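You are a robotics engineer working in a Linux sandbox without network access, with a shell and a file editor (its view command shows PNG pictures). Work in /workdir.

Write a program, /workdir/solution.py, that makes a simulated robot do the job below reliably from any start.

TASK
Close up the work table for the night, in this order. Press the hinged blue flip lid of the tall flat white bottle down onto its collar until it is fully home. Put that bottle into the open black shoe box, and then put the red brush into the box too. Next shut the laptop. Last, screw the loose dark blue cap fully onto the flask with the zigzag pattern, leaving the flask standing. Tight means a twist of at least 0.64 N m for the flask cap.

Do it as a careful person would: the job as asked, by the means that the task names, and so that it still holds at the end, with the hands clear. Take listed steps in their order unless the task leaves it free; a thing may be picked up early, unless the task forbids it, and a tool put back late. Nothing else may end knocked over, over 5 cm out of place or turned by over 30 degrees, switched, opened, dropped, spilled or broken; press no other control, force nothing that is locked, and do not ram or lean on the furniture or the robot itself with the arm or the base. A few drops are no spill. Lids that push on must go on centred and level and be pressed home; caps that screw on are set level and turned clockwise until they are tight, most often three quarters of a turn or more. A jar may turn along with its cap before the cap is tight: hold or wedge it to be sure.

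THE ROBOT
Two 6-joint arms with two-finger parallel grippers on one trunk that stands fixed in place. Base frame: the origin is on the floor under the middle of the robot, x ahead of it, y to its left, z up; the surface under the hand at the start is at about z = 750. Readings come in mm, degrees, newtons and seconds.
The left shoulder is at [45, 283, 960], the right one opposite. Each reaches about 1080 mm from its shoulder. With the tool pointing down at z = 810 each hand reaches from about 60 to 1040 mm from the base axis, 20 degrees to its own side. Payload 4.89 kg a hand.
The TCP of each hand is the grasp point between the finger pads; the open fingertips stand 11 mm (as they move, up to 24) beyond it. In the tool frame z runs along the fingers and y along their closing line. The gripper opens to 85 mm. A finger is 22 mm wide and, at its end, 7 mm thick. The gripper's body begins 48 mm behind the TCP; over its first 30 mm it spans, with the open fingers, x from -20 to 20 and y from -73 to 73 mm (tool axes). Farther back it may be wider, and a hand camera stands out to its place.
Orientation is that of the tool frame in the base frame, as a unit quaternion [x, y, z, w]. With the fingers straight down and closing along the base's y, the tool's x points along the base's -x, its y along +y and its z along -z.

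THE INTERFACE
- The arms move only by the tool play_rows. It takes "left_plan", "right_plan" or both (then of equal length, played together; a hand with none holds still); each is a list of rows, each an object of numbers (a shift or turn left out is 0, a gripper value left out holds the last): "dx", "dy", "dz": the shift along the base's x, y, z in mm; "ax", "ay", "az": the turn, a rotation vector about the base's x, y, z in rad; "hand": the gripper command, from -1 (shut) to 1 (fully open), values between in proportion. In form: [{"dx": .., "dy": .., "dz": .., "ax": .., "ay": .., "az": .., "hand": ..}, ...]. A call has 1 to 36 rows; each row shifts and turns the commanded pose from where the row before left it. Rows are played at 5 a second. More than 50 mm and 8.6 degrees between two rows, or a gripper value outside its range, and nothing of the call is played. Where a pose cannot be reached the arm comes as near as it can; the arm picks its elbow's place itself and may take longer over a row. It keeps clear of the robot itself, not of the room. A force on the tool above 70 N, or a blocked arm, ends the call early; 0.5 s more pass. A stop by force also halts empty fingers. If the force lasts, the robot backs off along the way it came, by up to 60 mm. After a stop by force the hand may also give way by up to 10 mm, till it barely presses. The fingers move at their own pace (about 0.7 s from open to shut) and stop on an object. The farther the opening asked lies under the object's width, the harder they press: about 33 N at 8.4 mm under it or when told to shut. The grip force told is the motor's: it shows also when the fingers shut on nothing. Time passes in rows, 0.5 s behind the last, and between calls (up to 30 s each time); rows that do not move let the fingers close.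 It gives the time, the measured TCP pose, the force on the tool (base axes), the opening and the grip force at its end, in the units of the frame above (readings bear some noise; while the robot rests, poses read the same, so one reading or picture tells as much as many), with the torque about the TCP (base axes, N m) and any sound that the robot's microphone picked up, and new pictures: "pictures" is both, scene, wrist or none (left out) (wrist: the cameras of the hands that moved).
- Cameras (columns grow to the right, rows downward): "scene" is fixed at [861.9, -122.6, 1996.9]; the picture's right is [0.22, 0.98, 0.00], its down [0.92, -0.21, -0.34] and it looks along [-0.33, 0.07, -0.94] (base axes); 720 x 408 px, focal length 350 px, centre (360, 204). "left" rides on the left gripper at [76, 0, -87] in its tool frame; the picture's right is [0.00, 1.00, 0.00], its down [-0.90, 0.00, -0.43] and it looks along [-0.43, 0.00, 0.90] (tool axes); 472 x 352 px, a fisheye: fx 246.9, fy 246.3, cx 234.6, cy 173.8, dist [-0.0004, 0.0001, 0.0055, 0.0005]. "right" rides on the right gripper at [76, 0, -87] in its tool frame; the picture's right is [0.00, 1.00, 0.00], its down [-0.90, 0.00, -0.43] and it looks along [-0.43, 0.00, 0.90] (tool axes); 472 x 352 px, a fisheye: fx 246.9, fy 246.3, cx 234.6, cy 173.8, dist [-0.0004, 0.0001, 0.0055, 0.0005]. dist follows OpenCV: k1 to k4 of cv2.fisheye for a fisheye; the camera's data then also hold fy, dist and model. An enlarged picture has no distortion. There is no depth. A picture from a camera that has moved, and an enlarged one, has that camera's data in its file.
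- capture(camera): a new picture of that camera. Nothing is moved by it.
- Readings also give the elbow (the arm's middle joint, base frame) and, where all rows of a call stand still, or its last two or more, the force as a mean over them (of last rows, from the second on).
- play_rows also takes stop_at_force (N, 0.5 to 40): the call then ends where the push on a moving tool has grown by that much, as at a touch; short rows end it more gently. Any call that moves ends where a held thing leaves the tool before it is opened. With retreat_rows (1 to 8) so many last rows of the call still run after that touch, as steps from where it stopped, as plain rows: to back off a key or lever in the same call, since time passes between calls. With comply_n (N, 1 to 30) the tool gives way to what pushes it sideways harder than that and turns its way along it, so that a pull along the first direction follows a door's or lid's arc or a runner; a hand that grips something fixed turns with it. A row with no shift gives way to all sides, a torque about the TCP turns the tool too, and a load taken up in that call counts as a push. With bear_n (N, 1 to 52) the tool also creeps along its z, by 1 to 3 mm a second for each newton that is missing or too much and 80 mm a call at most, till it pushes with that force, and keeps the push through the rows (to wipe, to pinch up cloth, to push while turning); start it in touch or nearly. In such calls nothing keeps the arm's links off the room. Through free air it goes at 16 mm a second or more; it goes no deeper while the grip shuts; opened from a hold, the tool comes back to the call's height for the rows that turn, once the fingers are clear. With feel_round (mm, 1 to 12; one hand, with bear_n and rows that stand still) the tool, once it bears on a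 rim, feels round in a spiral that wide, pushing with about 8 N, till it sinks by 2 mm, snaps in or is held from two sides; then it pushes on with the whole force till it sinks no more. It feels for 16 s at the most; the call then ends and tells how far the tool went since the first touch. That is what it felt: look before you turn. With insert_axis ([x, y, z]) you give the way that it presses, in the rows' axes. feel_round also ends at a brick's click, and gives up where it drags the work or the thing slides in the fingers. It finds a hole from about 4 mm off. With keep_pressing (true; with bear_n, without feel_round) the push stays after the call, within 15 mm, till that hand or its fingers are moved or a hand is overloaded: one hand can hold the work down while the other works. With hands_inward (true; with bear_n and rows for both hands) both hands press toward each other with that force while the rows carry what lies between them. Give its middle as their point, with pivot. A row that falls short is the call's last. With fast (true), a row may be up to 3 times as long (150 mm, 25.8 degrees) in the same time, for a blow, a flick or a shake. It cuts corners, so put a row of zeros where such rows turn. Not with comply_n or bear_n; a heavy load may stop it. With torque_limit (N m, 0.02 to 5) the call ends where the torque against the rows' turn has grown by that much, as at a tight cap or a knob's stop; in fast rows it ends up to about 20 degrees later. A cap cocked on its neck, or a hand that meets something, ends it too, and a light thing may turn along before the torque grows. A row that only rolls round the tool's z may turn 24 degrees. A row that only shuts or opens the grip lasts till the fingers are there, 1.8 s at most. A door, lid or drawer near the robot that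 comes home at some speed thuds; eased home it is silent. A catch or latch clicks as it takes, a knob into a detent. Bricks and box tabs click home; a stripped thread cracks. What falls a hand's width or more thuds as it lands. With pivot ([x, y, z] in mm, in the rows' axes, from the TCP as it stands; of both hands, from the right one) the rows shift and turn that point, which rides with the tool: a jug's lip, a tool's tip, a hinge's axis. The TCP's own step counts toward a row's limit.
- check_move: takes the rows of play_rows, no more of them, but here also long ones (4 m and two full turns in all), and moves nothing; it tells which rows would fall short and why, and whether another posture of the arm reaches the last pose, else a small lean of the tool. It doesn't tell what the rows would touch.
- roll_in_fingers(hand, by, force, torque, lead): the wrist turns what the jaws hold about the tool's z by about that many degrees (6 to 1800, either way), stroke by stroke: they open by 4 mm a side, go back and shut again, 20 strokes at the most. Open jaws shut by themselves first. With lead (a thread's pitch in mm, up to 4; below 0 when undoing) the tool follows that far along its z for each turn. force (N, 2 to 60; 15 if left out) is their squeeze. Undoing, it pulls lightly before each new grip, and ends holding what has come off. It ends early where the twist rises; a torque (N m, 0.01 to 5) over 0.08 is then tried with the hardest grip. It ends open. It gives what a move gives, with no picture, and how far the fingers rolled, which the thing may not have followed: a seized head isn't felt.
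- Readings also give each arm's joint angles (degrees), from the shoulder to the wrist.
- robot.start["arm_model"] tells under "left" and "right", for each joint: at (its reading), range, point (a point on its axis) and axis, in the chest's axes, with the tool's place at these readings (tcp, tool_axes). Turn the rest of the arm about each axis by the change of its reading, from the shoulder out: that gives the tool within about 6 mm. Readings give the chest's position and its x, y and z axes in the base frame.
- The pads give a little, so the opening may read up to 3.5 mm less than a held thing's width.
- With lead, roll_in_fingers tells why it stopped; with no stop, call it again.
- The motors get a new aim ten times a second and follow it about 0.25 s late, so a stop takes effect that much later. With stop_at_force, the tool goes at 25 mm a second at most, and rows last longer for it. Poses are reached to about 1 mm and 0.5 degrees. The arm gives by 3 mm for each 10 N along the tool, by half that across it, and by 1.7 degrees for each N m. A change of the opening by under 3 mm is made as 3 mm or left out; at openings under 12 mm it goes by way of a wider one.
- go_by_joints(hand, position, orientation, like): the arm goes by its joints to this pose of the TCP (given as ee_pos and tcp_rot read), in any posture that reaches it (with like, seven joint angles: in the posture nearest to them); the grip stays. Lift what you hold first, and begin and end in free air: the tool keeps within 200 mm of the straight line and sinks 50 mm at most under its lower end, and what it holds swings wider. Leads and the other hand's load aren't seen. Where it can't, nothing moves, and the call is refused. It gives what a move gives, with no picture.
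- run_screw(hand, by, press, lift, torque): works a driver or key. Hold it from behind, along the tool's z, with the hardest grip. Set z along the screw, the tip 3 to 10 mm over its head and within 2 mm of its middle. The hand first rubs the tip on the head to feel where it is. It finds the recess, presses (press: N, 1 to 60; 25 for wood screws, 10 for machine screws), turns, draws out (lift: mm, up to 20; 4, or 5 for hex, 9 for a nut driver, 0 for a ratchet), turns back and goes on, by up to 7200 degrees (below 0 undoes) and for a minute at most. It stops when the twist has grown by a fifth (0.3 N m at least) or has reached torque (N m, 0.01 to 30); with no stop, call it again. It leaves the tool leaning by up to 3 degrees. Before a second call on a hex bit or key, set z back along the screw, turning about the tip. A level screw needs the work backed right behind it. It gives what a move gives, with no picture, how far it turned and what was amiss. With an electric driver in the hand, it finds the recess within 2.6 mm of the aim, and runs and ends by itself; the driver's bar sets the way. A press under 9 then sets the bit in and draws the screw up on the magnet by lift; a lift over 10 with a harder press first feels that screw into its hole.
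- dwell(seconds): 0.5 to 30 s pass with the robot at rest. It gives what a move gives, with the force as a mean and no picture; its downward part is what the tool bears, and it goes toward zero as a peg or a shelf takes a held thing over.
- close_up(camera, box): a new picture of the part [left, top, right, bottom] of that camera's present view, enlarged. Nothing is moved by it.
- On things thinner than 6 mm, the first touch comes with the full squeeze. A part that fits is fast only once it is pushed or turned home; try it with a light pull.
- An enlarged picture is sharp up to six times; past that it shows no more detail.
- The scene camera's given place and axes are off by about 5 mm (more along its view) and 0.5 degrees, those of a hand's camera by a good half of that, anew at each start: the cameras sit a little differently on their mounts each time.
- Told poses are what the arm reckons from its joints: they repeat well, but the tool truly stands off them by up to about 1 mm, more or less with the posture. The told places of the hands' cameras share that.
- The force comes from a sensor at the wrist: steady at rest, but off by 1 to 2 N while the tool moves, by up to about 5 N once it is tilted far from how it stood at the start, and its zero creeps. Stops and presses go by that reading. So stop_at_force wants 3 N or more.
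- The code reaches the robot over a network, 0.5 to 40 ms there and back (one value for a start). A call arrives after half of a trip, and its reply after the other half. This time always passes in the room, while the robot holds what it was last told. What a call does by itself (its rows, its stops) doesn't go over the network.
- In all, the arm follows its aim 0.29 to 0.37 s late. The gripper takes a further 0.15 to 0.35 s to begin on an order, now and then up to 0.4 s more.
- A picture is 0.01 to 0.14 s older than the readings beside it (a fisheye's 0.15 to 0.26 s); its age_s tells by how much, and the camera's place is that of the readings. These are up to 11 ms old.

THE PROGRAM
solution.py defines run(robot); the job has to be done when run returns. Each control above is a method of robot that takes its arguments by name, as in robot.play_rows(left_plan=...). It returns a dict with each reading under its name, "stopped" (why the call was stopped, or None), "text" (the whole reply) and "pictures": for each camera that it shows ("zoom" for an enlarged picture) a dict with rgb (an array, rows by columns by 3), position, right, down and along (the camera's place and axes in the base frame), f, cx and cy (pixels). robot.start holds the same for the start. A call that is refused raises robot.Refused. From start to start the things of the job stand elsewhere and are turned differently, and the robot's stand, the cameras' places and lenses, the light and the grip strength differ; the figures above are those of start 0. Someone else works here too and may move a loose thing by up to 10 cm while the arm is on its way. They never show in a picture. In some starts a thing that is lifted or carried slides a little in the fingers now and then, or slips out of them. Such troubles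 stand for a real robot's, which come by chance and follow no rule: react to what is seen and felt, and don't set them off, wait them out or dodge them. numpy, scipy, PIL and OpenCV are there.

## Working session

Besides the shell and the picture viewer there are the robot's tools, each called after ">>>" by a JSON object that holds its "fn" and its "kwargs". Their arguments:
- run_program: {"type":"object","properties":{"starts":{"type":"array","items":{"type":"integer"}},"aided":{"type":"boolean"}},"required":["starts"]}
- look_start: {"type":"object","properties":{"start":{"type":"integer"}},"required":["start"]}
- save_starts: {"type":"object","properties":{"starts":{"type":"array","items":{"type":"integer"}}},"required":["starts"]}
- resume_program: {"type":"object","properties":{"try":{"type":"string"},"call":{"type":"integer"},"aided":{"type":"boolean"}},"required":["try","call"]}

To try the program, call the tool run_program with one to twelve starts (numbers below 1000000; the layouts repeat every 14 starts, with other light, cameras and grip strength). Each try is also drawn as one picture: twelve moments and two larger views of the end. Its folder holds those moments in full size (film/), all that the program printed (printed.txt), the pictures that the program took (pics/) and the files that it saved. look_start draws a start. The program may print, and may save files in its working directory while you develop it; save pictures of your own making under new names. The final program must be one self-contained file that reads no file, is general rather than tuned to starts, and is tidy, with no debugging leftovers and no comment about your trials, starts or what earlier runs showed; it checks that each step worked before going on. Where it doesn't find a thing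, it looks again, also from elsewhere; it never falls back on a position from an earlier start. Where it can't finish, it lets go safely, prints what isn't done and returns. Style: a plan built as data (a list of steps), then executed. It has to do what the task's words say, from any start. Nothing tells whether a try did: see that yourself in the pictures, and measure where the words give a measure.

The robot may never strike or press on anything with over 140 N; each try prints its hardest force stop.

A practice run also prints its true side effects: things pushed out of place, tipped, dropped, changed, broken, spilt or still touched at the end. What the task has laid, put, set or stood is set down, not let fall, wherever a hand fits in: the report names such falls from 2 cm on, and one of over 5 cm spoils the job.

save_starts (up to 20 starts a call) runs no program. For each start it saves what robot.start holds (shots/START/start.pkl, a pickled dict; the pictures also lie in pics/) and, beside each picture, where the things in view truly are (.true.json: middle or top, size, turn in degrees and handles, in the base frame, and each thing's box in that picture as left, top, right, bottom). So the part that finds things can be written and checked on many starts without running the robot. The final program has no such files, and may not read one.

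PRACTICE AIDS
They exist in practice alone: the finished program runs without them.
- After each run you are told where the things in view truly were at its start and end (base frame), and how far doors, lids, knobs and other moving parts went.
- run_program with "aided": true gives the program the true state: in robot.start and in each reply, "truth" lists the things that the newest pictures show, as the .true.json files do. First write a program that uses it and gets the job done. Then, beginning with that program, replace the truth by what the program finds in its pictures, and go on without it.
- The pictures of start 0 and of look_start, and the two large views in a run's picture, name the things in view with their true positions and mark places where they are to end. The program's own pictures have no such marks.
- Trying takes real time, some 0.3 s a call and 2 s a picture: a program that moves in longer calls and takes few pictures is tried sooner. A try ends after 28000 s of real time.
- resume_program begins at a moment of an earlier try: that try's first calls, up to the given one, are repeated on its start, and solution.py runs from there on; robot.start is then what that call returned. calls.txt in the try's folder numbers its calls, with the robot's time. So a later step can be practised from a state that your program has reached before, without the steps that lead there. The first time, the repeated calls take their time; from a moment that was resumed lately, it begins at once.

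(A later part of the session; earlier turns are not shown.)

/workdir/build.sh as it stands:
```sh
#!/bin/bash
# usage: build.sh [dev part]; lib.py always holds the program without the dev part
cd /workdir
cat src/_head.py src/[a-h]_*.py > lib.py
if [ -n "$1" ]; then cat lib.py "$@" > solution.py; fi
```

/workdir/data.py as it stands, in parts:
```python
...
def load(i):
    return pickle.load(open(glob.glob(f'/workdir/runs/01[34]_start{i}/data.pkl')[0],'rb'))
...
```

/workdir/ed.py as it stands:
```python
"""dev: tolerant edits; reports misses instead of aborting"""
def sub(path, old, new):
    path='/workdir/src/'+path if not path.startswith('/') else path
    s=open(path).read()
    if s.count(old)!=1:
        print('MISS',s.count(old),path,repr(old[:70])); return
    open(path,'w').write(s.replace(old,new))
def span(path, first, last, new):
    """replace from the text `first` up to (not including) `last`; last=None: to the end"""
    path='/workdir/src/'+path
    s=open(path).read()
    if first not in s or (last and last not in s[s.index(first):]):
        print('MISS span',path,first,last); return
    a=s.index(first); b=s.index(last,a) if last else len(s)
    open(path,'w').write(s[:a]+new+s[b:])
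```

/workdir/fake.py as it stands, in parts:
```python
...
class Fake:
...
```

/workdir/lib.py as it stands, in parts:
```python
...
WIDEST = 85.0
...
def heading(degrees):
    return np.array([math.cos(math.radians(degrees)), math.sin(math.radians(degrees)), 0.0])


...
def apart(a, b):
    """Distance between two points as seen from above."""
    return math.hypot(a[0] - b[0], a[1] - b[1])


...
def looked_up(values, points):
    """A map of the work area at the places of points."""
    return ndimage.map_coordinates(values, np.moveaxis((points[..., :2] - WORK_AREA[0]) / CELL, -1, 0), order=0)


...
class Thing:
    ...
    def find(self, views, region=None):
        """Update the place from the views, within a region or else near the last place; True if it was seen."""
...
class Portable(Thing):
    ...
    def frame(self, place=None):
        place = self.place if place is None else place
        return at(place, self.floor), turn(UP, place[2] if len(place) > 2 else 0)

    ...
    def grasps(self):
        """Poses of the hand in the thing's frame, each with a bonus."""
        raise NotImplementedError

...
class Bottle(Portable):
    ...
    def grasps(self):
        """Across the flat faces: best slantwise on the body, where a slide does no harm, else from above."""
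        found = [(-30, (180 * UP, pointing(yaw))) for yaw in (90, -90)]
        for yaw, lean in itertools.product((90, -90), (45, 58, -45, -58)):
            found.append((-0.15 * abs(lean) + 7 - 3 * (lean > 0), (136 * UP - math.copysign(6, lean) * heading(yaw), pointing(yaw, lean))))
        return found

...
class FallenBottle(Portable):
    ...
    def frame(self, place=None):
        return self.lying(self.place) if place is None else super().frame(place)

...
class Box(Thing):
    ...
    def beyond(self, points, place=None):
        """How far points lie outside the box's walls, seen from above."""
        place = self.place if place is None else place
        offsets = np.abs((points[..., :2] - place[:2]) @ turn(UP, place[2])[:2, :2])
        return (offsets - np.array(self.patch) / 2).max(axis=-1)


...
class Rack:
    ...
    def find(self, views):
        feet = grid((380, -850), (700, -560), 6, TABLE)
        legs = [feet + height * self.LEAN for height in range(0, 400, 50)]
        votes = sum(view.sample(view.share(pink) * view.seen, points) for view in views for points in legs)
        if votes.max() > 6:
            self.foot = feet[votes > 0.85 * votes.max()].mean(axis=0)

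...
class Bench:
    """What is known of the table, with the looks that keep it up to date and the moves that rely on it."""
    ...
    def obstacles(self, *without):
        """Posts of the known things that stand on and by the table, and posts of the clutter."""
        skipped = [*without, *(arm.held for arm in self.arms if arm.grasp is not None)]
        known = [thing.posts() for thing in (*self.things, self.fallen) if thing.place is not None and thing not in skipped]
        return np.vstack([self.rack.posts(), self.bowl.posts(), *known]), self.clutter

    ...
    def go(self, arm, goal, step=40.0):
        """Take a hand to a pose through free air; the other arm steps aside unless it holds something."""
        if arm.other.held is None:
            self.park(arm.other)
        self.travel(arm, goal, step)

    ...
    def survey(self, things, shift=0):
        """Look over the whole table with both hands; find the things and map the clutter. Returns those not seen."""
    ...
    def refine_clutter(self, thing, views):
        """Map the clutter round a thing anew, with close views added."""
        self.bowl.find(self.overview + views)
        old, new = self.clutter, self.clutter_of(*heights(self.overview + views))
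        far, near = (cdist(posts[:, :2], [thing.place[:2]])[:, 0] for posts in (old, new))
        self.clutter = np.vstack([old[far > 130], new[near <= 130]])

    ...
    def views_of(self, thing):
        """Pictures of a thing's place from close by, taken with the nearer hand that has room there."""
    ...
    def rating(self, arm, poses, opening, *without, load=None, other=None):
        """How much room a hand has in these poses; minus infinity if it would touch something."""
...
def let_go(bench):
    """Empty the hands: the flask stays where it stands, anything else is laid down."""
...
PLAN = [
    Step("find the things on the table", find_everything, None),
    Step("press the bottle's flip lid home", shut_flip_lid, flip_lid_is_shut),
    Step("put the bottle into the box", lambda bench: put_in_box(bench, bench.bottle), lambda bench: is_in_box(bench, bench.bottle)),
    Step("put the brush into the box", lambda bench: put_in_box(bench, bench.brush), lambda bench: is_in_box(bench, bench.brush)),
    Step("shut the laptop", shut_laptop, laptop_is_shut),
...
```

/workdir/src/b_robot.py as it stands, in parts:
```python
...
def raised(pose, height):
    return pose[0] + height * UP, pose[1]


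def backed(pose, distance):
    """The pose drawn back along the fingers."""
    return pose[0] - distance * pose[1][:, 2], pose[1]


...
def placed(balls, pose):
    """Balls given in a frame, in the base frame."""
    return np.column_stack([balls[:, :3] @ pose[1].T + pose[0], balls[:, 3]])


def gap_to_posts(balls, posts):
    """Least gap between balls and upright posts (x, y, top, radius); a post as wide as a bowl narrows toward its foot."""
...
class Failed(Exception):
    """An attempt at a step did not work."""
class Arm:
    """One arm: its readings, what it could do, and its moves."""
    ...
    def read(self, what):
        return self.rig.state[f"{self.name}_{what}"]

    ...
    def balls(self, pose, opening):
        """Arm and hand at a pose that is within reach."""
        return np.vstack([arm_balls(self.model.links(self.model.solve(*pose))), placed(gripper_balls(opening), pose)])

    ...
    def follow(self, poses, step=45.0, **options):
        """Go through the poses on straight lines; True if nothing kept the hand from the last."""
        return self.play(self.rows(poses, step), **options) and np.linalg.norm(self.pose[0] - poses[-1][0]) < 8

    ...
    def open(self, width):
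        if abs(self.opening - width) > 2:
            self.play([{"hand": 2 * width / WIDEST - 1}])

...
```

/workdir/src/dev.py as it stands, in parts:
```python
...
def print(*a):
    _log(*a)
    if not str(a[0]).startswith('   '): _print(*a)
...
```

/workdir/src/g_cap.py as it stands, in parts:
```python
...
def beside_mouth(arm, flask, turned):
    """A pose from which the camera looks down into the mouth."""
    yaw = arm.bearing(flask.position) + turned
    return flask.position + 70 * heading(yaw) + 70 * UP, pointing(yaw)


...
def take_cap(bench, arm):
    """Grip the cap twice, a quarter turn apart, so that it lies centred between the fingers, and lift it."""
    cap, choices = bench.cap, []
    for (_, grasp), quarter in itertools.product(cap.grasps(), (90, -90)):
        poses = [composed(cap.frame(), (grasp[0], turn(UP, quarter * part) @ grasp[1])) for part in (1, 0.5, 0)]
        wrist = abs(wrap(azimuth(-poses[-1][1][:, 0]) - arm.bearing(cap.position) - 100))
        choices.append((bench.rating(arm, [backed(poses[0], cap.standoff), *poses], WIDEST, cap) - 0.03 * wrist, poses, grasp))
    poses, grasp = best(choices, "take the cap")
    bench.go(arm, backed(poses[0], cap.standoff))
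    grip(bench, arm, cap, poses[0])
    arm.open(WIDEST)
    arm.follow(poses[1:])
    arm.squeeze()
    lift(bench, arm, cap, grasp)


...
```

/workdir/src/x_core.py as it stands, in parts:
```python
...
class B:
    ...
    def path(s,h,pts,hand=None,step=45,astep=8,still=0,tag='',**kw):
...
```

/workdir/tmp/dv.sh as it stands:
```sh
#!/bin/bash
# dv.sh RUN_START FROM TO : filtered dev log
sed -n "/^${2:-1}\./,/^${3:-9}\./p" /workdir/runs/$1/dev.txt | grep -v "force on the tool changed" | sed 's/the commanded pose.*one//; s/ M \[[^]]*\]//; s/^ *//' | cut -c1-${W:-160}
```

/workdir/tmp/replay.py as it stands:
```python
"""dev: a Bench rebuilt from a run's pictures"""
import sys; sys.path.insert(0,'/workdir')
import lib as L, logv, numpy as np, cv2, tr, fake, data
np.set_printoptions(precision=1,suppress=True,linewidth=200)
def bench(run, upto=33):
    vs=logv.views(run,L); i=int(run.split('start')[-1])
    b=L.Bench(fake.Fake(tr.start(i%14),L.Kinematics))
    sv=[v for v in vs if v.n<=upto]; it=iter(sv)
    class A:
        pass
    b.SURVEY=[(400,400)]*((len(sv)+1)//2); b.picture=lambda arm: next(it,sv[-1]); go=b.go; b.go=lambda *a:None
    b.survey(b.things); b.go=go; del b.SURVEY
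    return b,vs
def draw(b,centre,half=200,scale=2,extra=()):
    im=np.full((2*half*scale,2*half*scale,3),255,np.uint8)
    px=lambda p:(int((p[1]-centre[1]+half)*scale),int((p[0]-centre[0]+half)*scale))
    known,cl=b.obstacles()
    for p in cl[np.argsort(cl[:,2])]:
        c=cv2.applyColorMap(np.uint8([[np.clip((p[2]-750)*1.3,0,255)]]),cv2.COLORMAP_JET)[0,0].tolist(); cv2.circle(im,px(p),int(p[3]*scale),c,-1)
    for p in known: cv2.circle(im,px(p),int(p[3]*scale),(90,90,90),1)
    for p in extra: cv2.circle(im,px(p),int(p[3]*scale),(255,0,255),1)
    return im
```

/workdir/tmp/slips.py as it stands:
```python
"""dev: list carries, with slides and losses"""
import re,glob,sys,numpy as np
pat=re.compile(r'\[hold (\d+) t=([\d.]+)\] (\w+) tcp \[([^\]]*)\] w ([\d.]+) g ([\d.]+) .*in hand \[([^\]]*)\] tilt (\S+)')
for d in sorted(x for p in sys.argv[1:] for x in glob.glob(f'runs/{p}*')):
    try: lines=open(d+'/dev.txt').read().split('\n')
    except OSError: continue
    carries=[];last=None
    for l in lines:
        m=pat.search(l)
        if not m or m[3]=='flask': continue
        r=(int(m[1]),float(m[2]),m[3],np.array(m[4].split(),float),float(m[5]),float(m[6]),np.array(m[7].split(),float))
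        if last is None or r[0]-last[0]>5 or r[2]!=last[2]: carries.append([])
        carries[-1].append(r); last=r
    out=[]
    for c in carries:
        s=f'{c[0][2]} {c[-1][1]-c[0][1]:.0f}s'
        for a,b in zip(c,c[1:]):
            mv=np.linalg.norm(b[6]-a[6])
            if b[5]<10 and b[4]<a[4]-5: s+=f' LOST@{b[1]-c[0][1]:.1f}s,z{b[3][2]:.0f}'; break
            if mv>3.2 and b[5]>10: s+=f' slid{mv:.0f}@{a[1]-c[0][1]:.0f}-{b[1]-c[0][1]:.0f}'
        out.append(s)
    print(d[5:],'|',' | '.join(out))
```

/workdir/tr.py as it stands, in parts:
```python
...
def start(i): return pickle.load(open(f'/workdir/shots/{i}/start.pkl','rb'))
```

```bash
cd /workdir; python3 - <<'E'
from ed import *
sub('g_cap.py','itertools.product(cap.grasps(), (90, -90)):','itertools.product(cap.grasps(), (90, -90, 45, -45, 0)):')
sub('g_cap.py','''        choices.append((bench.rating(arm, [backed(poses[0], cap.standoff), *poses], WIDEST, cap) - 0.03 * wrist, poses, grasp))''',
'''        bonus = 0.5 * abs(quarter) - 0.03 * wrist
        choices.append((bonus + bench.rating(arm, [backed(poses[0], cap.standoff), *poses], WIDEST, cap), poses, grasp))''')
sub('g_cap.py','twice, a quarter turn apart, so','twice, a quarter turn apart if there is room, so')
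E
./build.sh src/dev.py
cat > tmp/dry.py <<'E'
"""dev: the whole plan on a kinematic stand-in, with the maps of real surveys. usage: dry.py LAYOUTS SEEDS"""
import sys,time,pickle,os,io,contextlib; sys.path.insert(0,'/workdir/tmp')
from replay import *
RUNS={0:'039_start42',1:'039_start43',2:'039_start44',3:'039_start45',4:'039_start46',5:'039_start47',6:'039_start48',7:'039_start49',8:'021_start8',9:'022_start37',10:'042_start52',11:'042_start53',12:'022_start40',13:'022_start41'}
def maps(i):
    f=f'/workdir/tmp/map{i}.pkl'
    if not os.path.exists(f):
        log,_=logv.load(RUNS[i]); import re
        upto=int(re.search(r'\[find (\d+)\]',open(f'/workdir/runs/{RUNS[i]}/dev.txt').read())[1])
        b,vs=bench(RUNS[i],upto)
        pickle.dump(dict(clutter=b.clutter,inland=b.inland,spare=b.spare,accounted=b.accounted,foot=b.rack.foot,bowl=b.bowl.middle,places=[t.place for t in b.things]),open(f,'wb'))
    return pickle.load(open(f,'rb'))
def dry(i,seed,verbose=False):
    M=maps(i); rng=np.random.default_rng(seed*100+i); notes=[]; W=[0]; G=[99,'']
    robot=fake.Fake(tr.start(i),L.Kinematics); b=L.Bench(robot); stage=['']
    b.picture=lambda arm:None; b.confirm=lambda *a:None; b.refine_clutter=lambda *a:None
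    def look(t):
        v=b.views_of(t)
        if len(v)<2: notes.append(f'{len(v)} views of {t.name}')
        if not v: raise L.Failed('no view of '+t.name)
        return v
    b.look_at=look
    class Done(Exception): pass
    def stop(v): raise Done
    h=L.heights; L.heights=stop
    try: b.survey([])
    except Done: pass
    except L.Failed as e: return 'survey: '+str(e)
    finally: L.heights=h
    b.clutter,b.inland,b.spare,b.accounted,b.rack.foot,b.bowl.middle=[M[k] for k in('clutter','inland','spare','accounted','foot','bowl')]
    for t,p in zip(b.things,M['places']): t.place=p.copy()
    moved=''
    if seed:
        t=[b.bottle,b.brush,b.flask,b.cap][seed%4]; p0=t.place.copy()
        for _ in range(300):
            t.place[:2]=p0[:2]+rng.uniform(40,100)*L.heading(rng.uniform(0,360))[:2]
            B=np.array([[*t.place,z,38] for z in (790,850,910)]) if t is b.flask else L.placed(t.balls(),t.frame())
            if L.gap_to_posts(B,np.vstack(b.obstacles(t)))>3 and L.looked_up(b.inland,B).min()>45 and b.box.beyond(B).min()>0 and (t is b.brush or L.looked_up(b.spare,B).min()>10): break
        else: t.place=p0
        moved=f'{t.name}->{t.place[:2].round(0)}'
    grip=L.grip; sq=L.Arm.squeeze; touch=L.Arm.touch; saved=(L.measure_mouth,L.turn_cap,L.best)
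    def g(bench,arm,thing,*a): W[0]=np.mean(thing.widths); grip(bench,arm,thing,*a)
    def s(arm): robot.st[arm.name+'_grip_width']=b.rig.state[arm.name+'_grip_width']=W[0]; return W[0]
    def tch(arm,pose,step,force): arm.follow([L.raised(pose,11)]); return True
    def mouth(bench,arm):
        for turned in (-80,100): bench.go(arm,L.beside_mouth(arm,bench.flask,turned))
    def tc(bench,arm): bench.cap.turned=350; return L.SNUG
    def bst(ch,what):
        ch=list(ch); r=max((c[0] for c in ch),default=-np.inf)
        if verbose: print('   ',what,round(r,0))
        if what.startswith(('lay','slide')): notes.append(what.split()[0]+' '+what.split()[2])
        elif r<0: notes.append(f'{what} {r:.0f}')
        if what.startswith(('slide','reach')): W[0]=0
        return saved[2](ch,what)
    L.grip,L.Arm.squeeze,L.Arm.touch,L.measure_mouth,L.turn_cap,L.best=g,s,tch,mouth,tc,bst
    try:
        for step in L.PLAN[1:]:
            for k in range(3):
                try:
                    with contextlib.redirect_stdout(sys.stdout if verbose else io.StringIO()):
                        L.let_go(b)
                        try: step.act(b)
                        except L.Failed as e:
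                            if 'no lid to press' in str(e): b.bottle.place[3]=0
                            elif 'onto its base' not in str(e): raise
                        if step.check and not step.check(b): notes.append('check '+step.task); continue
                    break
                except L.Failed as e: notes.append('!'+str(e))
            else: return f'FAIL {moved} {step.task}: {notes}'
    finally: L.grip,L.Arm.squeeze,L.Arm.touch=grip,sq,touch; L.measure_mouth,L.turn_cap,L.best=saved; dry.b=b
    return f'ok {moved} {notes}'
if __name__=='__main__':
    for seed in eval(sys.argv[2]):
        for i in eval(sys.argv[1]):
            t=time.time(); r=dry(i,seed,len(sys.argv)>3); print(i,seed,f'{time.time()-t:.0f}s',r,flush=True)
E
(python3 tmp/dry.py 'range(0,7)' '[0]' > tmp/a.txt 2>&1 &  python3 tmp/dry.py 'range(7,14)' '[0]' > tmp/b.txt 2>&1; wait); cat tmp/a.txt tmp/b.txt | cut -c1-250
```

```text
0 0 21s ok  ['take the brush -8', 'lay brush', 'lay cap']
1 0 21s ok  ['lay brush']
2 0 19s FAIL  screw the cap onto the flask: ['slide brush', 'take the cap -inf', '!there is no room to take the cap', 'take the cap -inf', '!there is no room to take the cap', 'take the cap -inf', '!there is no room to take the cap']
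3 0 20s ok  ['lay brush']
4 0 19s ok  ['lay brush']
5 0 26s FAIL  screw the cap onto the flask: ['slide brush', 'slide brush', 'lay brush', 'take the cap -inf', '!there is no room to take the cap', 'take the cap -inf', '!there is no room to take the cap', 'take the cap -inf', '!there is no room to tak
6 0 23s ok  ['slide brush']
7 0 23s ok  ['slide brush', 'slide brush']
8 0 29s ok  ['slide brush', 'lay brush']
9 0 49s FAIL  put the brush into the box: ['lay brush', 'lay brush', 'put the brush into the box -inf', '!there is no room to put the brush into the box', 'lay brush', 'lay brush', 'put the brush into the box -inf', '!there is no room to put the brus
10 0 19s ok  ['lay brush', 'lay cap']
11 0 20s ok  ['lay cap']
12 0 26s ok  ['lay brush']
13 0 17s ok  ['slide brush']
```

```bash
cd /workdir; python3 - <<'E'
from ed import *
sub('/workdir/tmp/dry.py','''        pickle.dump(dict''','''        text=open(f'/workdir/runs/{RUNS[i]}/dev.txt').read()
        for t in (b.bottle,b.brush,b.flask,b.cap):
            m=re.search(r'\\[find (\\d+)\\] '+t.name+' [23]v True',text)
            if m:
                close=[v for v in vs if v.n<=int(m[1])][-3:]; old=t.place.copy(); t.find(close)
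                if L.apart(old,t.place)<15: b.refine_clutter(t,close)
                else: t.place=old
        pickle.dump(dict''')
E
rm tmp/map*.pkl; (python3 tmp/dry.py 'range(0,7)' '[0]' > tmp/a.txt 2>&1 &  python3 tmp/dry.py 'range(7,14)' '[0]' > tmp/b.txt 2>&1; wait); cat tmp/a.txt tmp/b.txt | cut -c1-200; python3 tmp/dry.py '[2,9]' '[0]' v | head -60
```

```text
0 0 29s ok  ['take the brush -7', 'lay brush', 'lay cap']
1 0 32s ok  ['lay brush']
2 0 36s ok  ['lay brush']
3 0 30s ok  ['lay brush']
4 0 27s ok  ['lay brush']
5 0 28s ok  ['lay brush']
6 0 30s ok  ['take the brush -5', 'lay brush']
7 0 29s ok  ['slide brush']
8 0 37s ok  ['take the brush -6', 'lay brush']
9 0 28s ok  ['lay brush']
10 0 29s ok  ['lay brush']
11 0 30s ok  ['lay cap']
12 0 28s ok  ['lay brush']
13 0 32s ok  ['lay brush']
    reach the flip lid 66.0
    put the bottle into the box 58.0
    put the bottle into the box 47.0
    take the brush 5.0
    lay the brush down 114.0
    put the brush into the box 60.0
    put the brush into the box 53.0
    reach the laptop's lid 80.0
  the laptop's lid was pressed down to -22.5 mm from shut
    hold the flask and turn the cap 119.0
    take the cap 82.0
   touched True [ 0.  0. 23.] [0.0, 0.0, 0.0]
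  the cap met a twist of 0.92 N m after 350 degrees
2 0 15s ok  ['lay brush']
    reach the flip lid 66.0
    put the bottle into the box 60.0
    put the bottle into the box 53.0
    take the brush 6.0
    lay the brush down 114.0
    put the brush into the box 60.0
    put the brush into the box 59.0
    reach the laptop's lid 80.0
  the laptop's lid was pressed down to -22.5 mm from shut
    hold the flask and turn the cap 132.0
    take the cap 104.0
   touched True [ 0.  0. 23.] [0.0, 0.0, 0.0]
  the cap met a twist of 0.92 N m after 350 degrees
9 0 8s ok  ['lay brush']
```

```bash
cd /workdir; (python3 tmp/dry.py 'range(0,7)' 'range(1,5)' > tmp/a.txt 2>&1 &  python3 tmp/dry.py 'range(7,14)' 'range(1,5)' > tmp/b.txt 2>&1; wait); cat tmp/a.txt tmp/b.txt | sed "s/'lay brush'//; s/'take the brush -[0-9]'//" | grep -v "\[[, ]*\]$" | cut -c1-260
```

```text
0 1 22s ok brush->[800. -38.] ['slide brush', 'slide brush', , 'lay cap']
1 1 13s ok brush->[728. -17.] ['slide brush', ]
6 1 9s ok brush->[715. -81.] ['slide brush']
0 2 8s FAIL flask->[ 483. -534.] screw the cap onto the flask: [, , 'hold the flask and turn the cap -inf', '!there is no room to hold the flask and turn the cap', 'hold the flask and turn the cap -inf', '!there is no room to hold the flask and turn the cap', 
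6 2 11s ok flask->[349. -17.] ['slide brush']
0 3 12s ok cap->[ 426. -379.] [, , 'lay cap']
0 4 14s ok bottle->[417.  84.] [, , 'lay cap']
7 1 13s ok brush->[719. -12.] ['slide brush', ]
11 1 6s ok brush->[580.  65.] ['lay cap']
12 1 7s ok brush->[706. -32.] ['slide brush']
7 2 8s ok flask->[414. -88.] ['slide brush']
10 2 1s FAIL flask->[ 400. -165.] put the bottle into the box: ['take the bottle -inf', '!there is no room to take the bottle', 'take the bottle -inf', '!there is no room to take the bottle', 'take the bottle -inf', '!there is no room to take the bottle']
11 2 3s FAIL flask->[ 419. -442.] screw the cap onto the flask: ['take the cap -inf', '!there is no room to take the cap', 'take the cap -inf', '!there is no room to take the cap', 'take the cap -inf', '!there is no room to take the cap']
7 3 8s ok cap->[ 415. -419.] ['slide brush', 'lay cap']
11 3 6s ok cap->[ 544. -375.] ['lay cap']
7 4 9s ok bottle->[380.  26.] ['slide brush']
11 4 7s ok bottle->[ 502. -166.] ['lay cap']
```

```bash
cd /workdir; grep -H -B3 "no longer where" runs/0[1-4]*/dev.txt | grep "\[truth" | sed 's/runs.//; s/.dev.txt.//; s/yaw.*//' | cut -c1-130 | tail -30; grep -h "no longer where" runs/0[1-4]*/dev.txt | sort | uniq -c; ls runs | grep -c .
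```

```text
018_start11      [truth 259] zigzag-patterned flask [473.0, -501.0, 850.0] -> [478.0, -500.0, 850.0] 
019_start11      [truth 150] cream cleaner [552.0, 270.0, 857.0] -> [554.0, 270.0, 857.0] 
020_start7      [truth 173] red sole brush [410.0, 9.0, 770.0] -> [371.0, 40.0, 770.0] 
021_start4      [truth 138] red sole brush [676.0, 59.0, 770.0] -> [631.0, 63.0, 770.0] 
021_start8      [truth 176] red sole brush [528.0, -18.0, 770.0] -> [561.0, -61.0, 770.0] 
022_start28      [truth 152] red sole brush [726.0, 9.0, 770.0] -> [806.0, -21.0, 770.0] 
022_start35      [truth 141] red sole brush [676.0, 9.0, 770.0] -> [738.0, -21.0, 770.0] 
039_start42      [truth 140] red sole brush [726.0, 9.0, 770.0] -> [786.0, -34.0, 770.0] 
042_start52      [truth 183] red sole brush [392.0, 69.0, 770.0] -> [358.0, 47.0, 770.0] 
      3   the bottle is no longer where it was
     55   the brush is no longer where it was
      5   the flask is no longer where it was
107
```

```bash
cd /workdir; python3 - <<'E'
import re,glob,numpy as np
for f in sorted(glob.glob('runs/0*/dev.txt')):
    for l in open(f):
        m=re.search(r'\[truth (\d+)\] (.*?) \[(.*?)\] -> \[(.*?)\] yaw (\S+)->(\S+) tilt (\S+)',l)
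        if m and m[2] not in('red sole brush',):
            a,b=(np.array(eval(m[k])) for k in (3,4))
            if 25<np.linalg.norm(a-b)<110 and abs(a[2]-b[2])<2 and m[7]=='0': print(f[5:-8],m[1],m[2],a,b,m[5],m[6])
E
grep -h "moved\|someone" -i runs/039_start42/*.txt | head -3; ls runs/039_start42
```

```text
017_start3 97 zigzag-patterned flask [ 345. -115.  850.] [ 336. -147.  850.] -172.0 180.0
022_start32 104 shoe box [429. 289. 808.] [424. 346. 808.] 103.0 106.0
022_start32 105 shoe box [424. 346. 808.] [409. 431. 808.] 106.0 115.0
022_start40 99 shoe box [505. 381. 808.] [520. 406. 808.] 146.0 156.0
calls.txt
dev.txt
film
film.png
log.pkl
pics
printed.txt
solution.py
```

>>> {"fn": "run_program", "kwargs": {"starts": [64,65,68,69,67,70], "aided": true}}

```text
start 64: the program ran to its end; ended at 657 s after 331 calls; force stops 0; side effects: none; picture: runs/043_start64/film.png
truly, at the start (base frame, mm): cream cleaner flip lid middle [545.0, -30.0, 974.0], turned to 110.0 degrees (shut 0.0, open 150.0); cream cleaner middle [570.0, -13.0, 853.0], turned 123.0 degrees; shoe box middle [538.0, 328.0, 808.0], turned 130.0 degrees; red sole brush middle [726.0, 9.0, 770.0], turned 78.0 degrees; laptop lid middle [778.0, 268.0, 866.0], turned to 111.0 degrees (shut 0.0, open 111.0); zigzag-patterned flask middle [434.0, -146.0, 850.0], turned -143.0 degrees; foam cleaner pump middle [696.0, 77.0, 908.0], slid to -0.0 (shut 0.0, open 13.0); pump collar middle [700.0, 79.0, 823.0], turned -60.0 degrees; flask cap middle [500.0, -350.0, 761.0], turned 90.0 degrees; steel bowl middle [737.0, -144.0, 798.0], turned 90.0 degrees
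truly, at the end (base frame, mm): cream cleaner flip lid middle [475.0, 405.0, 964.0], turned to -0.0 degrees (shut 0.0, open 150.0); cream cleaner middle [475.0, 405.0, 857.0], turned 42.0 degrees; shoe box middle [538.0, 328.0, 808.0], turned 130.0 degrees; red sole brush middle [572.0, 288.0, 774.0], turned -140.0 degrees; laptop lid middle [923.0, 228.0, 771.0], turned to -0.0 degrees (shut 0.0, open 111.0); zigzag-patterned flask middle [435.0, -145.0, 850.0], turned -145.0 degrees
truly, parts that move: cream cleaner flip lid turns from 0 (shut) to 150 (open) degrees: 110 at the start, -0 to 110 on the way, -0 at the end; laptop lid turns from 0 (shut) to 111 (open) degrees: 111 at the start, -0 to 111 on the way, -0 at the end; foam cleaner pump slides from 0 (shut) to 13 (open) mm: -0 at the start, -0 to -0 on the way, -0 at the end; tongue of the black right trainer turns from 0 (shut) to 50 (open) degrees: -0 at the start, -0 to -0 on the way, -0 at the end; tongue of the black left trainer turns from 0 (shut) to 50 (open) degrees: -0 at the start, -0 to -0 on the way, -0 at the end; laptop three key slides from 0 (shut) to 2 (open) mm: -0 at the start, -0 to -0 on the way, -0 at the end; laptop tab key slides from 0 (shut) to 2 (open) mm: -0 at the start, -0 to -0 on the way, -0 at the end; laptop w key slides from 0 (shut) to 2 (open) mm: -0 at the start, -0 to -0 on the way, -0 at the end
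1. find the things on the table
2. press the bottle's flip lid home
  the flip lid was pressed down to +0.0 mm from home
3. put the bottle into the box
4. put the brush into the box
5. shut the laptop
  the laptop's lid was pressed down to +1.9 mm from shut
6. screw the cap onto the flask
  the cap met a twist of 0.92 N m after 352 degrees
7. take the hands clear
Done.

start 65: the program ran to its end; ended at 622 s after 341 calls; force stops 0; side effects: none; picture: runs/043_start65/film.png
truly, at the start (base frame, mm): cream cleaner flip lid middle [325.0, 116.0, 974.0], turned to 110.0 degrees (shut 0.0, open 150.0); cream cleaner middle [296.0, 125.0, 853.0], turned -107.0 degrees; shoe box middle [529.0, 395.0, 808.0], turned 167.0 degrees; red sole brush middle [676.0, 59.0, 770.0], turned 78.0 degrees; laptop lid middle [728.0, 318.0, 866.0], turned to 111.0 degrees (shut 0.0, open 111.0); zigzag-patterned flask middle [474.0, -95.0, 850.0], turned -126.0 degrees; foam cleaner pump middle [646.0, 127.0, 908.0], slid to -0.0 (shut 0.0, open 13.0); pump collar middle [650.0, 129.0, 823.0], turned -60.0 degrees
truly, at the end (base frame, mm): cream cleaner flip lid middle [433.0, 418.0, 964.0], turned to -0.0 degrees (shut 0.0, open 150.0); cream cleaner middle [433.0, 418.0, 857.0], turned 78.0 degrees; shoe box middle [529.0, 395.0, 808.0], turned 167.0 degrees; red sole brush middle [569.0, 386.0, 774.0], turned -103.0 degrees; laptop lid middle [873.0, 278.0, 771.0], turned to -0.0 degrees (shut 0.0, open 111.0); zigzag-patterned flask middle [471.0, -95.0, 850.0], turned -143.0 degrees
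truly, parts that move: cream cleaner flip lid turns from 0 (shut) to 150 (open) degrees: 110 at the start, -0 to 110 on the way, -0 at the end; laptop lid turns from 0 (shut) to 111 (open) degrees: 111 at the start, -0 to 111 on the way, -0 at the end; foam cleaner pump slides from 0 (shut) to 13 (open) mm: -0 at the start, -0 to -0 on the way, -0 at the end; tongue of the black right trainer turns from 0 (shut) to 50 (open) degrees: -0 at the start, -0 to -0 on the way, -0 at the end; tongue of the black left trainer turns from 0 (shut) to 50 (open) degrees: -0 at the start, -0 to -0 on the way, -0 at the end; laptop f one key slides from 0 (shut) to 2 (open) mm: -0 at the start, -0 to -0 on the way, -0 at the end; laptop grave key slides from 0 (shut) to 2 (open) mm: -0 at the start, -0 to -0 on the way, -0 at the end; laptop f two key slides from 0 (shut) to 2 (open) mm: -0 at the start, -0 to -0 on the way, -0 at the end
1. find the things on the table
2. press the bottle's flip lid home
  the flip lid was pressed down to +0.2 mm from home
3. put the bottle into the box
4. put the brush into the box
5. shut the laptop
  the laptop's lid was pressed down to +1.8 mm from shut
6. screw the cap onto the flask
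  the cap met a twist of 0.92 N m after 365 degrees
7. take the hands clear
Done.

start 68: the program ran to its end; ended at 622 s after 343 calls; force stops 0; side effects: none; picture: runs/043_start68/film.png
truly, at the start (base frame, mm): cream cleaner flip lid middle [328.0, -4.0, 974.0], turned to 110.0 degrees (shut 0.0, open 150.0); cream cleaner middle [345.0, 21.0, 853.0], turned 146.0 degrees; shoe box middle [505.0, 381.0, 808.0], turned 146.0 degrees; red sole brush middle [676.0, 9.0, 770.0], turned 78.0 degrees; laptop lid middle [728.0, 268.0, 866.0], turned to 111.0 degrees (shut 0.0, open 111.0); zigzag-patterned flask middle [515.0, -148.0, 850.0], turned 91.0 degrees; foam cleaner pump middle [646.0, 77.0, 908.0], slid to -0.0 (shut 0.0, open 13.0); steel bowl middle [687.0, -144.0, 798.0], turned 90.0 degrees; pump collar middle [650.0, 79.0, 823.0], turned -60.0 degrees; foam cleaner bottle middle [650.0, 79.0, 812.0], turned -60.0 degrees; narrow detail brush middle [682.0, -327.0, 755.0], turned 107.0 degrees; flask cap middle [450.0, -350.0, 761.0], turned 90.0 degrees
truly, at the end (base frame, mm): cream cleaner flip lid middle [423.0, 440.0, 964.0], turned to -0.0 degrees (shut 0.0, open 150.0); cream cleaner middle [423.0, 440.0, 857.0], turned -123.0 degrees; shoe box middle [505.0, 381.0, 808.0], turned 146.0 degrees; red sole brush middle [546.0, 355.0, 774.0], turned -124.0 degrees; laptop lid middle [873.0, 228.0, 771.0], turned to -0.0 degrees (shut 0.0, open 111.0); zigzag-patterned flask middle [515.0, -148.0, 850.0], turned 87.0 degrees
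truly, parts that move: cream cleaner flip lid turns from 0 (shut) to 150 (open) degrees: 110 at the start, -0 to 110 on the way, -0 at the end; laptop lid turns from 0 (shut) to 111 (open) degrees: 111 at the start, -0 to 111 on the way, -0 at the end; foam cleaner pump slides from 0 (shut) to 13 (open) mm: -0 at the start, -0 to -0 on the way, -0 at the end; tongue of the black right trainer turns from 0 (shut) to 50 (open) degrees: -0 at the start, -0 to -0 on the way, -0 at the end; tongue of the black left trainer turns from 0 (shut) to 50 (open) degrees: -0 at the start, -0 to -0 on the way, -0 at the end; laptop grave key slides from 0 (shut) to 2 (open) mm: -0 at the start, -0 to -0 on the way, -0 at the end; laptop one key slides from 0 (shut) to 2 (open) mm: -0 at the start, -0 to -0 on the way, -0 at the end; laptop two key slides from 0 (shut) to 2 (open) mm: -0 at the start, -0 to -0 on the way, -0 at the end
1. find the things on the table
2. press the bottle's flip lid home
  the flip lid was pressed down to +0.1 mm from home
3. put the bottle into the box
4. put the brush into the box
5. shut the laptop
  the laptop's lid was pressed down to +1.4 mm from shut
6. screw the cap onto the flask
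  the cap met a twist of 0.92 N m after 354 degrees
7. take the hands clear
Done.

start 69: the program ran to its end; ended at 628 s after 343 calls; force stops 0; side effects: none; picture: runs/043_start69/film.png
truly, at the start (base frame, mm): cream cleaner flip lid middle [512.0, 210.0, 974.0], turned to 110.0 degrees (shut 0.0, open 150.0); cream cleaner middle [508.0, 180.0, 853.0], turned -7.0 degrees; shoe box middle [472.0, 423.0, 808.0], turned 159.0 degrees; red sole brush middle [726.0, 9.0, 770.0], turned 78.0 degrees; laptop lid middle [778.0, 268.0, 866.0], turned to 111.0 degrees (shut 0.0, open 111.0); zigzag-patterned flask middle [497.0, -146.0, 850.0], turned -86.0 degrees; foam cleaner pump middle [696.0, 77.0, 908.0], slid to -0.0 (shut 0.0, open 13.0); steel bowl middle [737.0, -144.0, 798.0], turned 90.0 degrees; pump collar middle [700.0, 79.0, 823.0], turned -60.0 degrees; flask cap middle [500.0, -350.0, 761.0], turned 90.0 degrees
truly, at the end (base frame, mm): cream cleaner flip lid middle [380.0, 458.0, 964.0], turned to -0.0 degrees (shut 0.0, open 150.0); cream cleaner middle [379.0, 458.0, 857.0], turned 69.0 degrees; shoe box middle [472.0, 423.0, 808.0], turned 159.0 degrees; red sole brush middle [517.0, 407.0, 774.0], turned -111.0 degrees; laptop lid middle [923.0, 228.0, 771.0], turned to -0.0 degrees (shut 0.0, open 111.0); zigzag-patterned flask middle [495.0, -147.0, 850.0], turned -88.0 degrees
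truly, parts that move: cream cleaner flip lid turns from 0 (shut) to 150 (open) degrees: 110 at the start, -0 to 110 on the way, -0 at the end; laptop lid turns from 0 (shut) to 111 (open) degrees: 111 at the start, -0 to 111 on the way, -0 at the end; foam cleaner pump slides from 0 (shut) to 13 (open) mm: -0 at the start, -0 to -0 on the way, -0 at the end; tongue of the black right trainer turns from 0 (shut) to 50 (open) degrees: -0 at the start, -0 to -0 on the way, -0 at the end; tongue of the black left trainer turns from 0 (shut) to 50 (open) degrees: -0 at the start, -0 to -0 on the way, -0 at the end; laptop tab key slides from 0 (shut) to 2 (open) mm: -0 at the start, -0 to -0 on the way, -0 at the end; laptop caps key slides from 0 (shut) to 2 (open) mm: -0 at the start, -0 to -0 on the way, -0 at the end; laptop shift key slides from 0 (shut) to 2 (open) mm: -0 at the start, -0 to -0 on the way, -0 at the end
1. find the things on the table
2. press the bottle's flip lid home
  the flip lid was pressed down to +0.2 mm from home
3. put the bottle into the box
4. put the brush into the box
5. shut the laptop
  the laptop's lid was pressed down to +1.4 mm from shut
6. screw the cap onto the flask
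  the cap met a twist of 0.92 N m after 352 degrees
7. take the hands clear
Done.

start 67: the program ran to its end; ended at 635 s after 341 calls; force stops 0; side effects: none; picture: runs/043_start67/film.png
truly, at the start (base frame, mm): cream cleaner flip lid middle [481.0, -114.0, 974.0], turned to 110.0 degrees (shut 0.0, open 150.0); cream cleaner middle [463.0, -139.0, 853.0], turned -36.0 degrees; shoe box middle [497.0, 350.0, 808.0], turned -56.0 degrees; red sole brush middle [618.0, 124.0, 770.0], turned 97.0 degrees; laptop lid middle [777.0, 218.0, 866.0], turned to 111.0 degrees (shut 0.0, open 111.0); zigzag-patterned flask middle [467.0, -489.0, 850.0], turned -102.0 degrees; foam cleaner pump middle [696.0, 27.0, 908.0], slid to -0.0 (shut 0.0, open 13.0); pump collar middle [700.0, 29.0, 823.0], turned -60.0 degrees; foam cleaner bottle middle [700.0, 29.0, 812.0], turned -60.0 degrees; steel bowl middle [737.0, -193.0, 798.0], turned 90.0 degrees; flask cap middle [500.0, -400.0, 761.0], turned 90.0 degrees; narrow detail brush middle [732.0, -377.0, 755.0], turned 107.0 degrees; stiff nylon shoe brush middle [725.0, -458.0, 768.0], turned 99.0 degrees
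truly, at the end (base frame, mm): cream cleaner flip lid middle [552.0, 265.0, 964.0], turned to -0.0 degrees (shut 0.0, open 150.0); cream cleaner middle [552.0, 265.0, 857.0], turned 33.0 degrees; shoe box middle [497.0, 350.0, 808.0], turned -56.0 degrees; red sole brush middle [468.0, 391.0, 774.0], turned 34.0 degrees; laptop lid middle [923.0, 178.0, 771.0], turned to -0.0 degrees (shut 0.0, open 111.0); zigzag-patterned flask middle [467.0, -487.0, 850.0], turned -107.0 degrees; flask cap middle [467.0, -487.0, 962.0], turned -24.0 degrees
truly, parts that move: cream cleaner flip lid turns from 0 (shut) to 150 (open) degrees: 110 at the start, -0 to 110 on the way, -0 at the end; laptop lid turns from 0 (shut) to 111 (open) degrees: 111 at the start, -0 to 111 on the way, -0 at the end; foam cleaner pump slides from 0 (shut) to 13 (open) mm: -0 at the start, -0 to -0 on the way, -0 at the end; laptop tab key slides from 0 (shut) to 2 (open) mm: -0 at the start, -0 to -0 on the way, -0 at the end; laptop caps key slides from 0 (shut) to 2 (open) mm: -0 at the start, -0 to -0 on the way, -0 at the end; laptop shift key slides from 0 (shut) to 2 (open) mm: -0 at the start, -0 to -0 on the way, -0 at the end; laptop ctrl key slides from 0 (shut) to 2 (open) mm: -0 at the start, -0 to -0 on the way, -0 at the end; laptop space key slides from 0 (shut) to 2 (open) mm: -0 at the start, -0 to -0 on the way, -0 at the end
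1. find the things on the table
2. press the bottle's flip lid home
  the flip lid was pressed down to +0.3 mm from home
3. put the bottle into the box
4. put the brush into the box
5. shut the laptop
  the laptop's lid was pressed down to +2.2 mm from shut
6. screw the cap onto the flask
  the cap met a twist of 0.76 N m after 355 degrees
7. take the hands clear
Done.

start 70: the program ran to its end; ended at 856 s after 468 calls; force stops 0; side effects: none; picture: runs/043_start70/film.png
truly, at the start (base frame, mm): cream cleaner flip lid middle [360.0, 52.0, 974.0], turned to 110.0 degrees (shut 0.0, open 150.0); cream cleaner middle [385.0, 35.0, 853.0], turned 56.0 degrees; shoe box middle [456.0, 375.0, 808.0], turned -173.0 degrees; red sole brush middle [726.0, 9.0, 770.0], turned 78.0 degrees; laptop lid middle [778.0, 268.0, 866.0], turned to 111.0 degrees (shut 0.0, open 111.0); zigzag-patterned flask middle [522.0, -465.0, 850.0], turned 49.0 degrees; foam cleaner pump middle [696.0, 77.0, 908.0], slid to -0.0 (shut 0.0, open 13.0); pump collar middle [700.0, 79.0, 823.0], turned -60.0 degrees; flask cap middle [500.0, -350.0, 761.0], turned 90.0 degrees; steel bowl middle [737.0, -144.0, 798.0], turned 90.0 degrees; foam cleaner bottle middle [700.0, 79.0, 812.0], turned -60.0 degrees
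truly, at the end (base frame, mm): cream cleaner flip lid middle [355.0, 361.0, 964.0], turned to -0.0 degrees (shut 0.0, open 150.0); cream cleaner middle [355.0, 361.0, 857.0], turned -84.0 degrees; shoe box middle [456.0, 375.0, 808.0], turned -173.0 degrees; red sole brush middle [492.0, 379.0, 774.0], turned -84.0 degrees; laptop lid middle [923.0, 228.0, 771.0], turned to -0.0 degrees (shut 0.0, open 111.0); zigzag-patterned flask middle [520.0, -466.0, 850.0], turned 38.0 degrees; flask cap middle [520.0, -466.0, 962.0], turned 66.0 degrees
truly, parts that move: cream cleaner flip lid turns from 0 (shut) to 150 (open) degrees: 110 at the start, -0 to 110 on the way, -0 at the end; laptop lid turns from 0 (shut) to 111 (open) degrees: 111 at the start, -0 to 111 on the way, -0 at the end; foam cleaner pump slides from 0 (shut) to 13 (open) mm: -0 at the start, -0 to -0 on the way, -0 at the end; tongue of the black right trainer turns from 0 (shut) to 50 (open) degrees: -0 at the start, -0 to -0 on the way, -0 at the end; tongue of the black left trainer turns from 0 (shut) to 50 (open) degrees: -0 at the start, -0 to -0 on the way, -0 at the end; laptop grave key slides from 0 (shut) to 2 (open) mm: -0 at the start, -0 to -0 on the way, -0 at the end; laptop tab key slides from 0 (shut) to 2 (open) mm: -0 at the start, -0 to -0 on the way, -0 at the end; laptop caps key slides from 0 (shut) to 2 (open) mm: -0 at the start, -0 to -0 on the way, -0 at the end
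1. find the things on the table
2. press the bottle's flip lid home
  the flip lid was pressed down to +0.4 mm from home
3. put the bottle into the box
  the bottle slipped out of the fingers
4. put the brush into the box
5. shut the laptop
  the laptop's lid was pressed down to +2.3 mm from shut
6. screw the cap onto the flask
  the cap met a twist of 0.92 N m after 359 degrees
7. take the hands clear
Done.
```

```bash
cd /workdir; W=150 tmp/dv.sh 043_start70 3 4 | head -50; python3 tmp/slips.py 043; grep -h "\[truth" runs/043*/dev.txt | grep -v "flask\|cream" | cut -c1-140
```

```text
3. put the bottle into the box
[find 72] box 3v True q0.98 [454. 375.   7.] err [-1.8 -0.1 -0.2]
[find 81] bottle 3v True q0.86 [385.  35. 324.   0.] err [-0.5 -0.3 -0.8  0. ]
[best] put the bottle into the box: 61 of 9/11 ['left'] [45]
[hold 98 t=177.9] bottle tcp [388.  39. 895.] w 45.1 g 35.6 F [0.2, 2.7, -6.8] in hand [-20.  -0.  27.] tilt 0
[hold 99 t=178.9] bottle tcp [388.  40. 908.] w 45.1 g 35.5 F [0.1, 2.0, -6.8] in hand [-20.   0.  28.] tilt 0
[best] put the bottle into the box: 53 of 4/8 [] []
[hold 100 t=180.5] bottle tcp [406. 119. 909.] w 45.1 g 35.5 F [-0.7, 1.0, -5.6] in hand [-20.  -0.  27.] tilt 1
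[hold 101 t=182.6] bottle tcp [ 405.  120. 1031.] w 0.0 g 21.3 F [-0.8, 1.6, -0.5] in hand [-125.   -3.  125.] tilt 3
[call 101 t=182.6] stopped in row 7 (left hand): the held thing left the tool;  
[truth 102] cream cleaner [407.0, 118.0, 854.0] -> [402.0, 118.0, 853.0] yaw 22.0->22.0 tilt 0
the bottle slipped out of the fingers
[find 135] box 10v True q0.99 [453. 374.   7.] err [-2.9 -0.9 -0.4]
[find 135] bottle 10v True q0.85 [400. 118. -66.   0.] err [-1.9 -0.2  1.6  0. ]
[find 135] brush 10v True q0.83 [725.   8. 169.] err [-1.  -0.6  0.8]
[find 135] fallen bottle 10v False q-0.63 None 
[find 145] box 3v True q0.98 [454. 375.   7.] err [-2.  -0.4 -0.3]
[find 154] bottle 3v True q0.88 [402. 117. -66.   0.] err [-0.2 -1.2  1.6  0. ]
[find 163] box 3v True q0.98 [455. 375.   7.] err [-0.9 -0.2 -0.4]
[find 172] bottle 3v True q0.87 [402. 117. -66.   0.] err [-0.4 -1.   1.6  0. ]
[best] put the bottle into the box: 61 of 12/14 ['left'] [45]
[hold 189 t=315.9] bottle tcp [407. 119. 896.] w 45.1 g 35.5 F [-0.1, 2.0, -7.1] in hand [-20.  -0.  27.] tilt 0
[hold 190 t=316.9] bottle tcp [407. 119. 908.] w 45.1 g 35.4 F [-0.7, 1.9, -6.8] in hand [-20.  -0.  27.] tilt 0
[best] put the bottle into the box: 53 of 4/8 [] []
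[hold 191 t=318.5] bottle tcp [410. 192. 908.] w 45.1 g 35.7 F [-0.8, 0.7, -6.9] in hand [-20.  -0.  27.] tilt 0
[hold 192 t=324.1] bottle tcp [ 356.  357. 1034.] w 45.1 g 35.0 F [-1.4, -2.3, -6.7] in hand [-24.  -1.  29.] tilt 1
[hold 193 t=328.5] bottle tcp [357. 357. 942.] w 45.1 g 35.4 F [-0.5, -2.6, -6.3] in hand [-24.  -0.  29.] tilt 1
[hold 194 t=332.8] bottle tcp [357. 358. 895.] w 45.1 g 35.6 F [-0.5, -2.0, -6.8] in hand [-25.  -0.  29.] tilt 1
[hold 195 t=333.8] bottle tcp [356. 358. 895.] w 45.1 g 35.4 F [-0.9, -2.3, -6.4] in hand [-24.   0.  29.] tilt 1
[hold 196 t=335.3] bottle tcp [356. 358. 895.] w 63.7 g 0.2 F [-1.0, -2.3, 0.6] in hand [-24.  -1.  30.] tilt 0
[find 207] box 3v True q0.76 [455. 375.   7.] err [-1.2  0.1 -0.2]
[find 216] bottle 3v True q0.91 [353. 360. 187.   0.] err [-2.3 -0.5  0.6  0. ]
4. put the brush into the box
043_start64 | bottle 20s slid6@1-9 | brush 25s | cap 16s
043_start65 | bottle 21s | brush 16s | brush 20s | cap 12s
043_start67 | bottle 20s | brush 21s | cap 16s | cap 17s
043_start68 | bottle 22s slid6@14-17 | brush 14s | brush 22s slid4@1-7 slid6@7-16 slid4@16-20 | cap 15s slid7@1-2 slid5@2-7
043_start69 | bottle 20s | brush 18s | brush 24s | cap 16s
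043_start70 | bottle 5s slid144@3-5 | bottle 19s slid5@3-8 | brush 18s | brush 23s slid10@2-8 | cap 19s | cap 18s slid5@1-9
      [truth 152] red sole brush [727.0, 9.0, 770.0] -> [627.0, 9.0, 770.0] yaw 78.0->79.0 tilt 0
      [truth 159] red sole brush [618.0, 124.0, 770.0] -> [618.0, 121.0, 770.0] yaw 97.0->96.0 tilt 0
```

View /workdir/runs/043_start70/film.png

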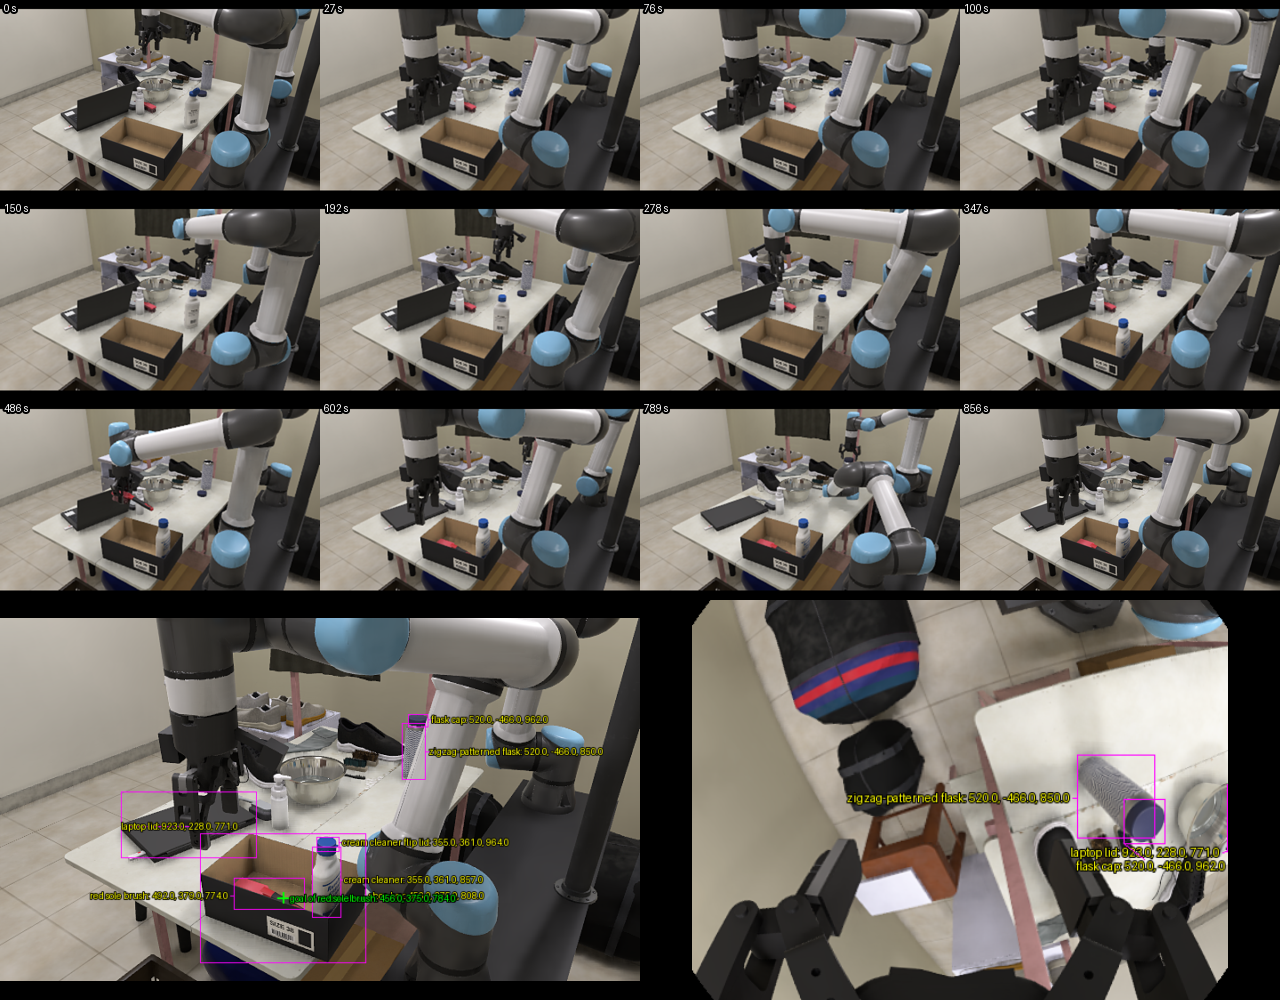

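```bash
cd /workdir; grep -H "slipped out" runs/0*/dev.txt | sed 's/runs.//; s/.dev.txt//' | sort | uniq -c; python3 tmp/slips.py 01 02 039 042 043 | tr '|' '\n' | grep brush | awk '{s+=$2+0; n++} END {print n, s}'; python3 tmp/slips.py 01 02 039 042 043 | tr '|' '\n' | grep brush | grep "slid[1-9][0-9]\|LOST"; python3 tmp/slips.py 01 02 039 042 043 | tr '|' '\n' | grep bottle | awk '{s+=$2+0; n++} END {print n, s}'; python3 tmp/slips.py 01 02 039 042 043 | tr '|' '\n' | grep bottle | grep "slid[1-9][0-9]\|LOST"
```

```text
      1 018_start3:  the bottle slipped out of the fingers
      2 018_start6:  the cap slipped out of the fingers
      1 018_start7:  the brush slipped out of the fingers
      1 019_start3:  the cap slipped out of the fingers
      1 022_start32:  the bottle slipped out of the fingers
      1 022_start38:  the cap slipped out of the fingers
      1 022_start40:  the bottle slipped out of the fingers
      3 033_start40:  the fallen bottle slipped out of the fingers
      4 039_start43:  the cap slipped out of the fingers
      1 043_start70:  the bottle slipped out of the fingers
63 1225
 brush 2s slid134@0-2 
 brush 21s slid10@16-20 
 brush 14s slid33@0-2 slid10@2-10 
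 brush 23s slid14@1-10 
 brush 18s slid11@13-16 
 brush 23s slid10@2-8 
59 1230
 bottle 7s LOST@6.6s,z1149
 bottle 22s slid12@1-9 
 bottle 20s slid8@7-12 LOST@19.8s,z1018
 bottle 5s LOST@4.6s,z1064
 bottle 5s slid144@3-5 
```

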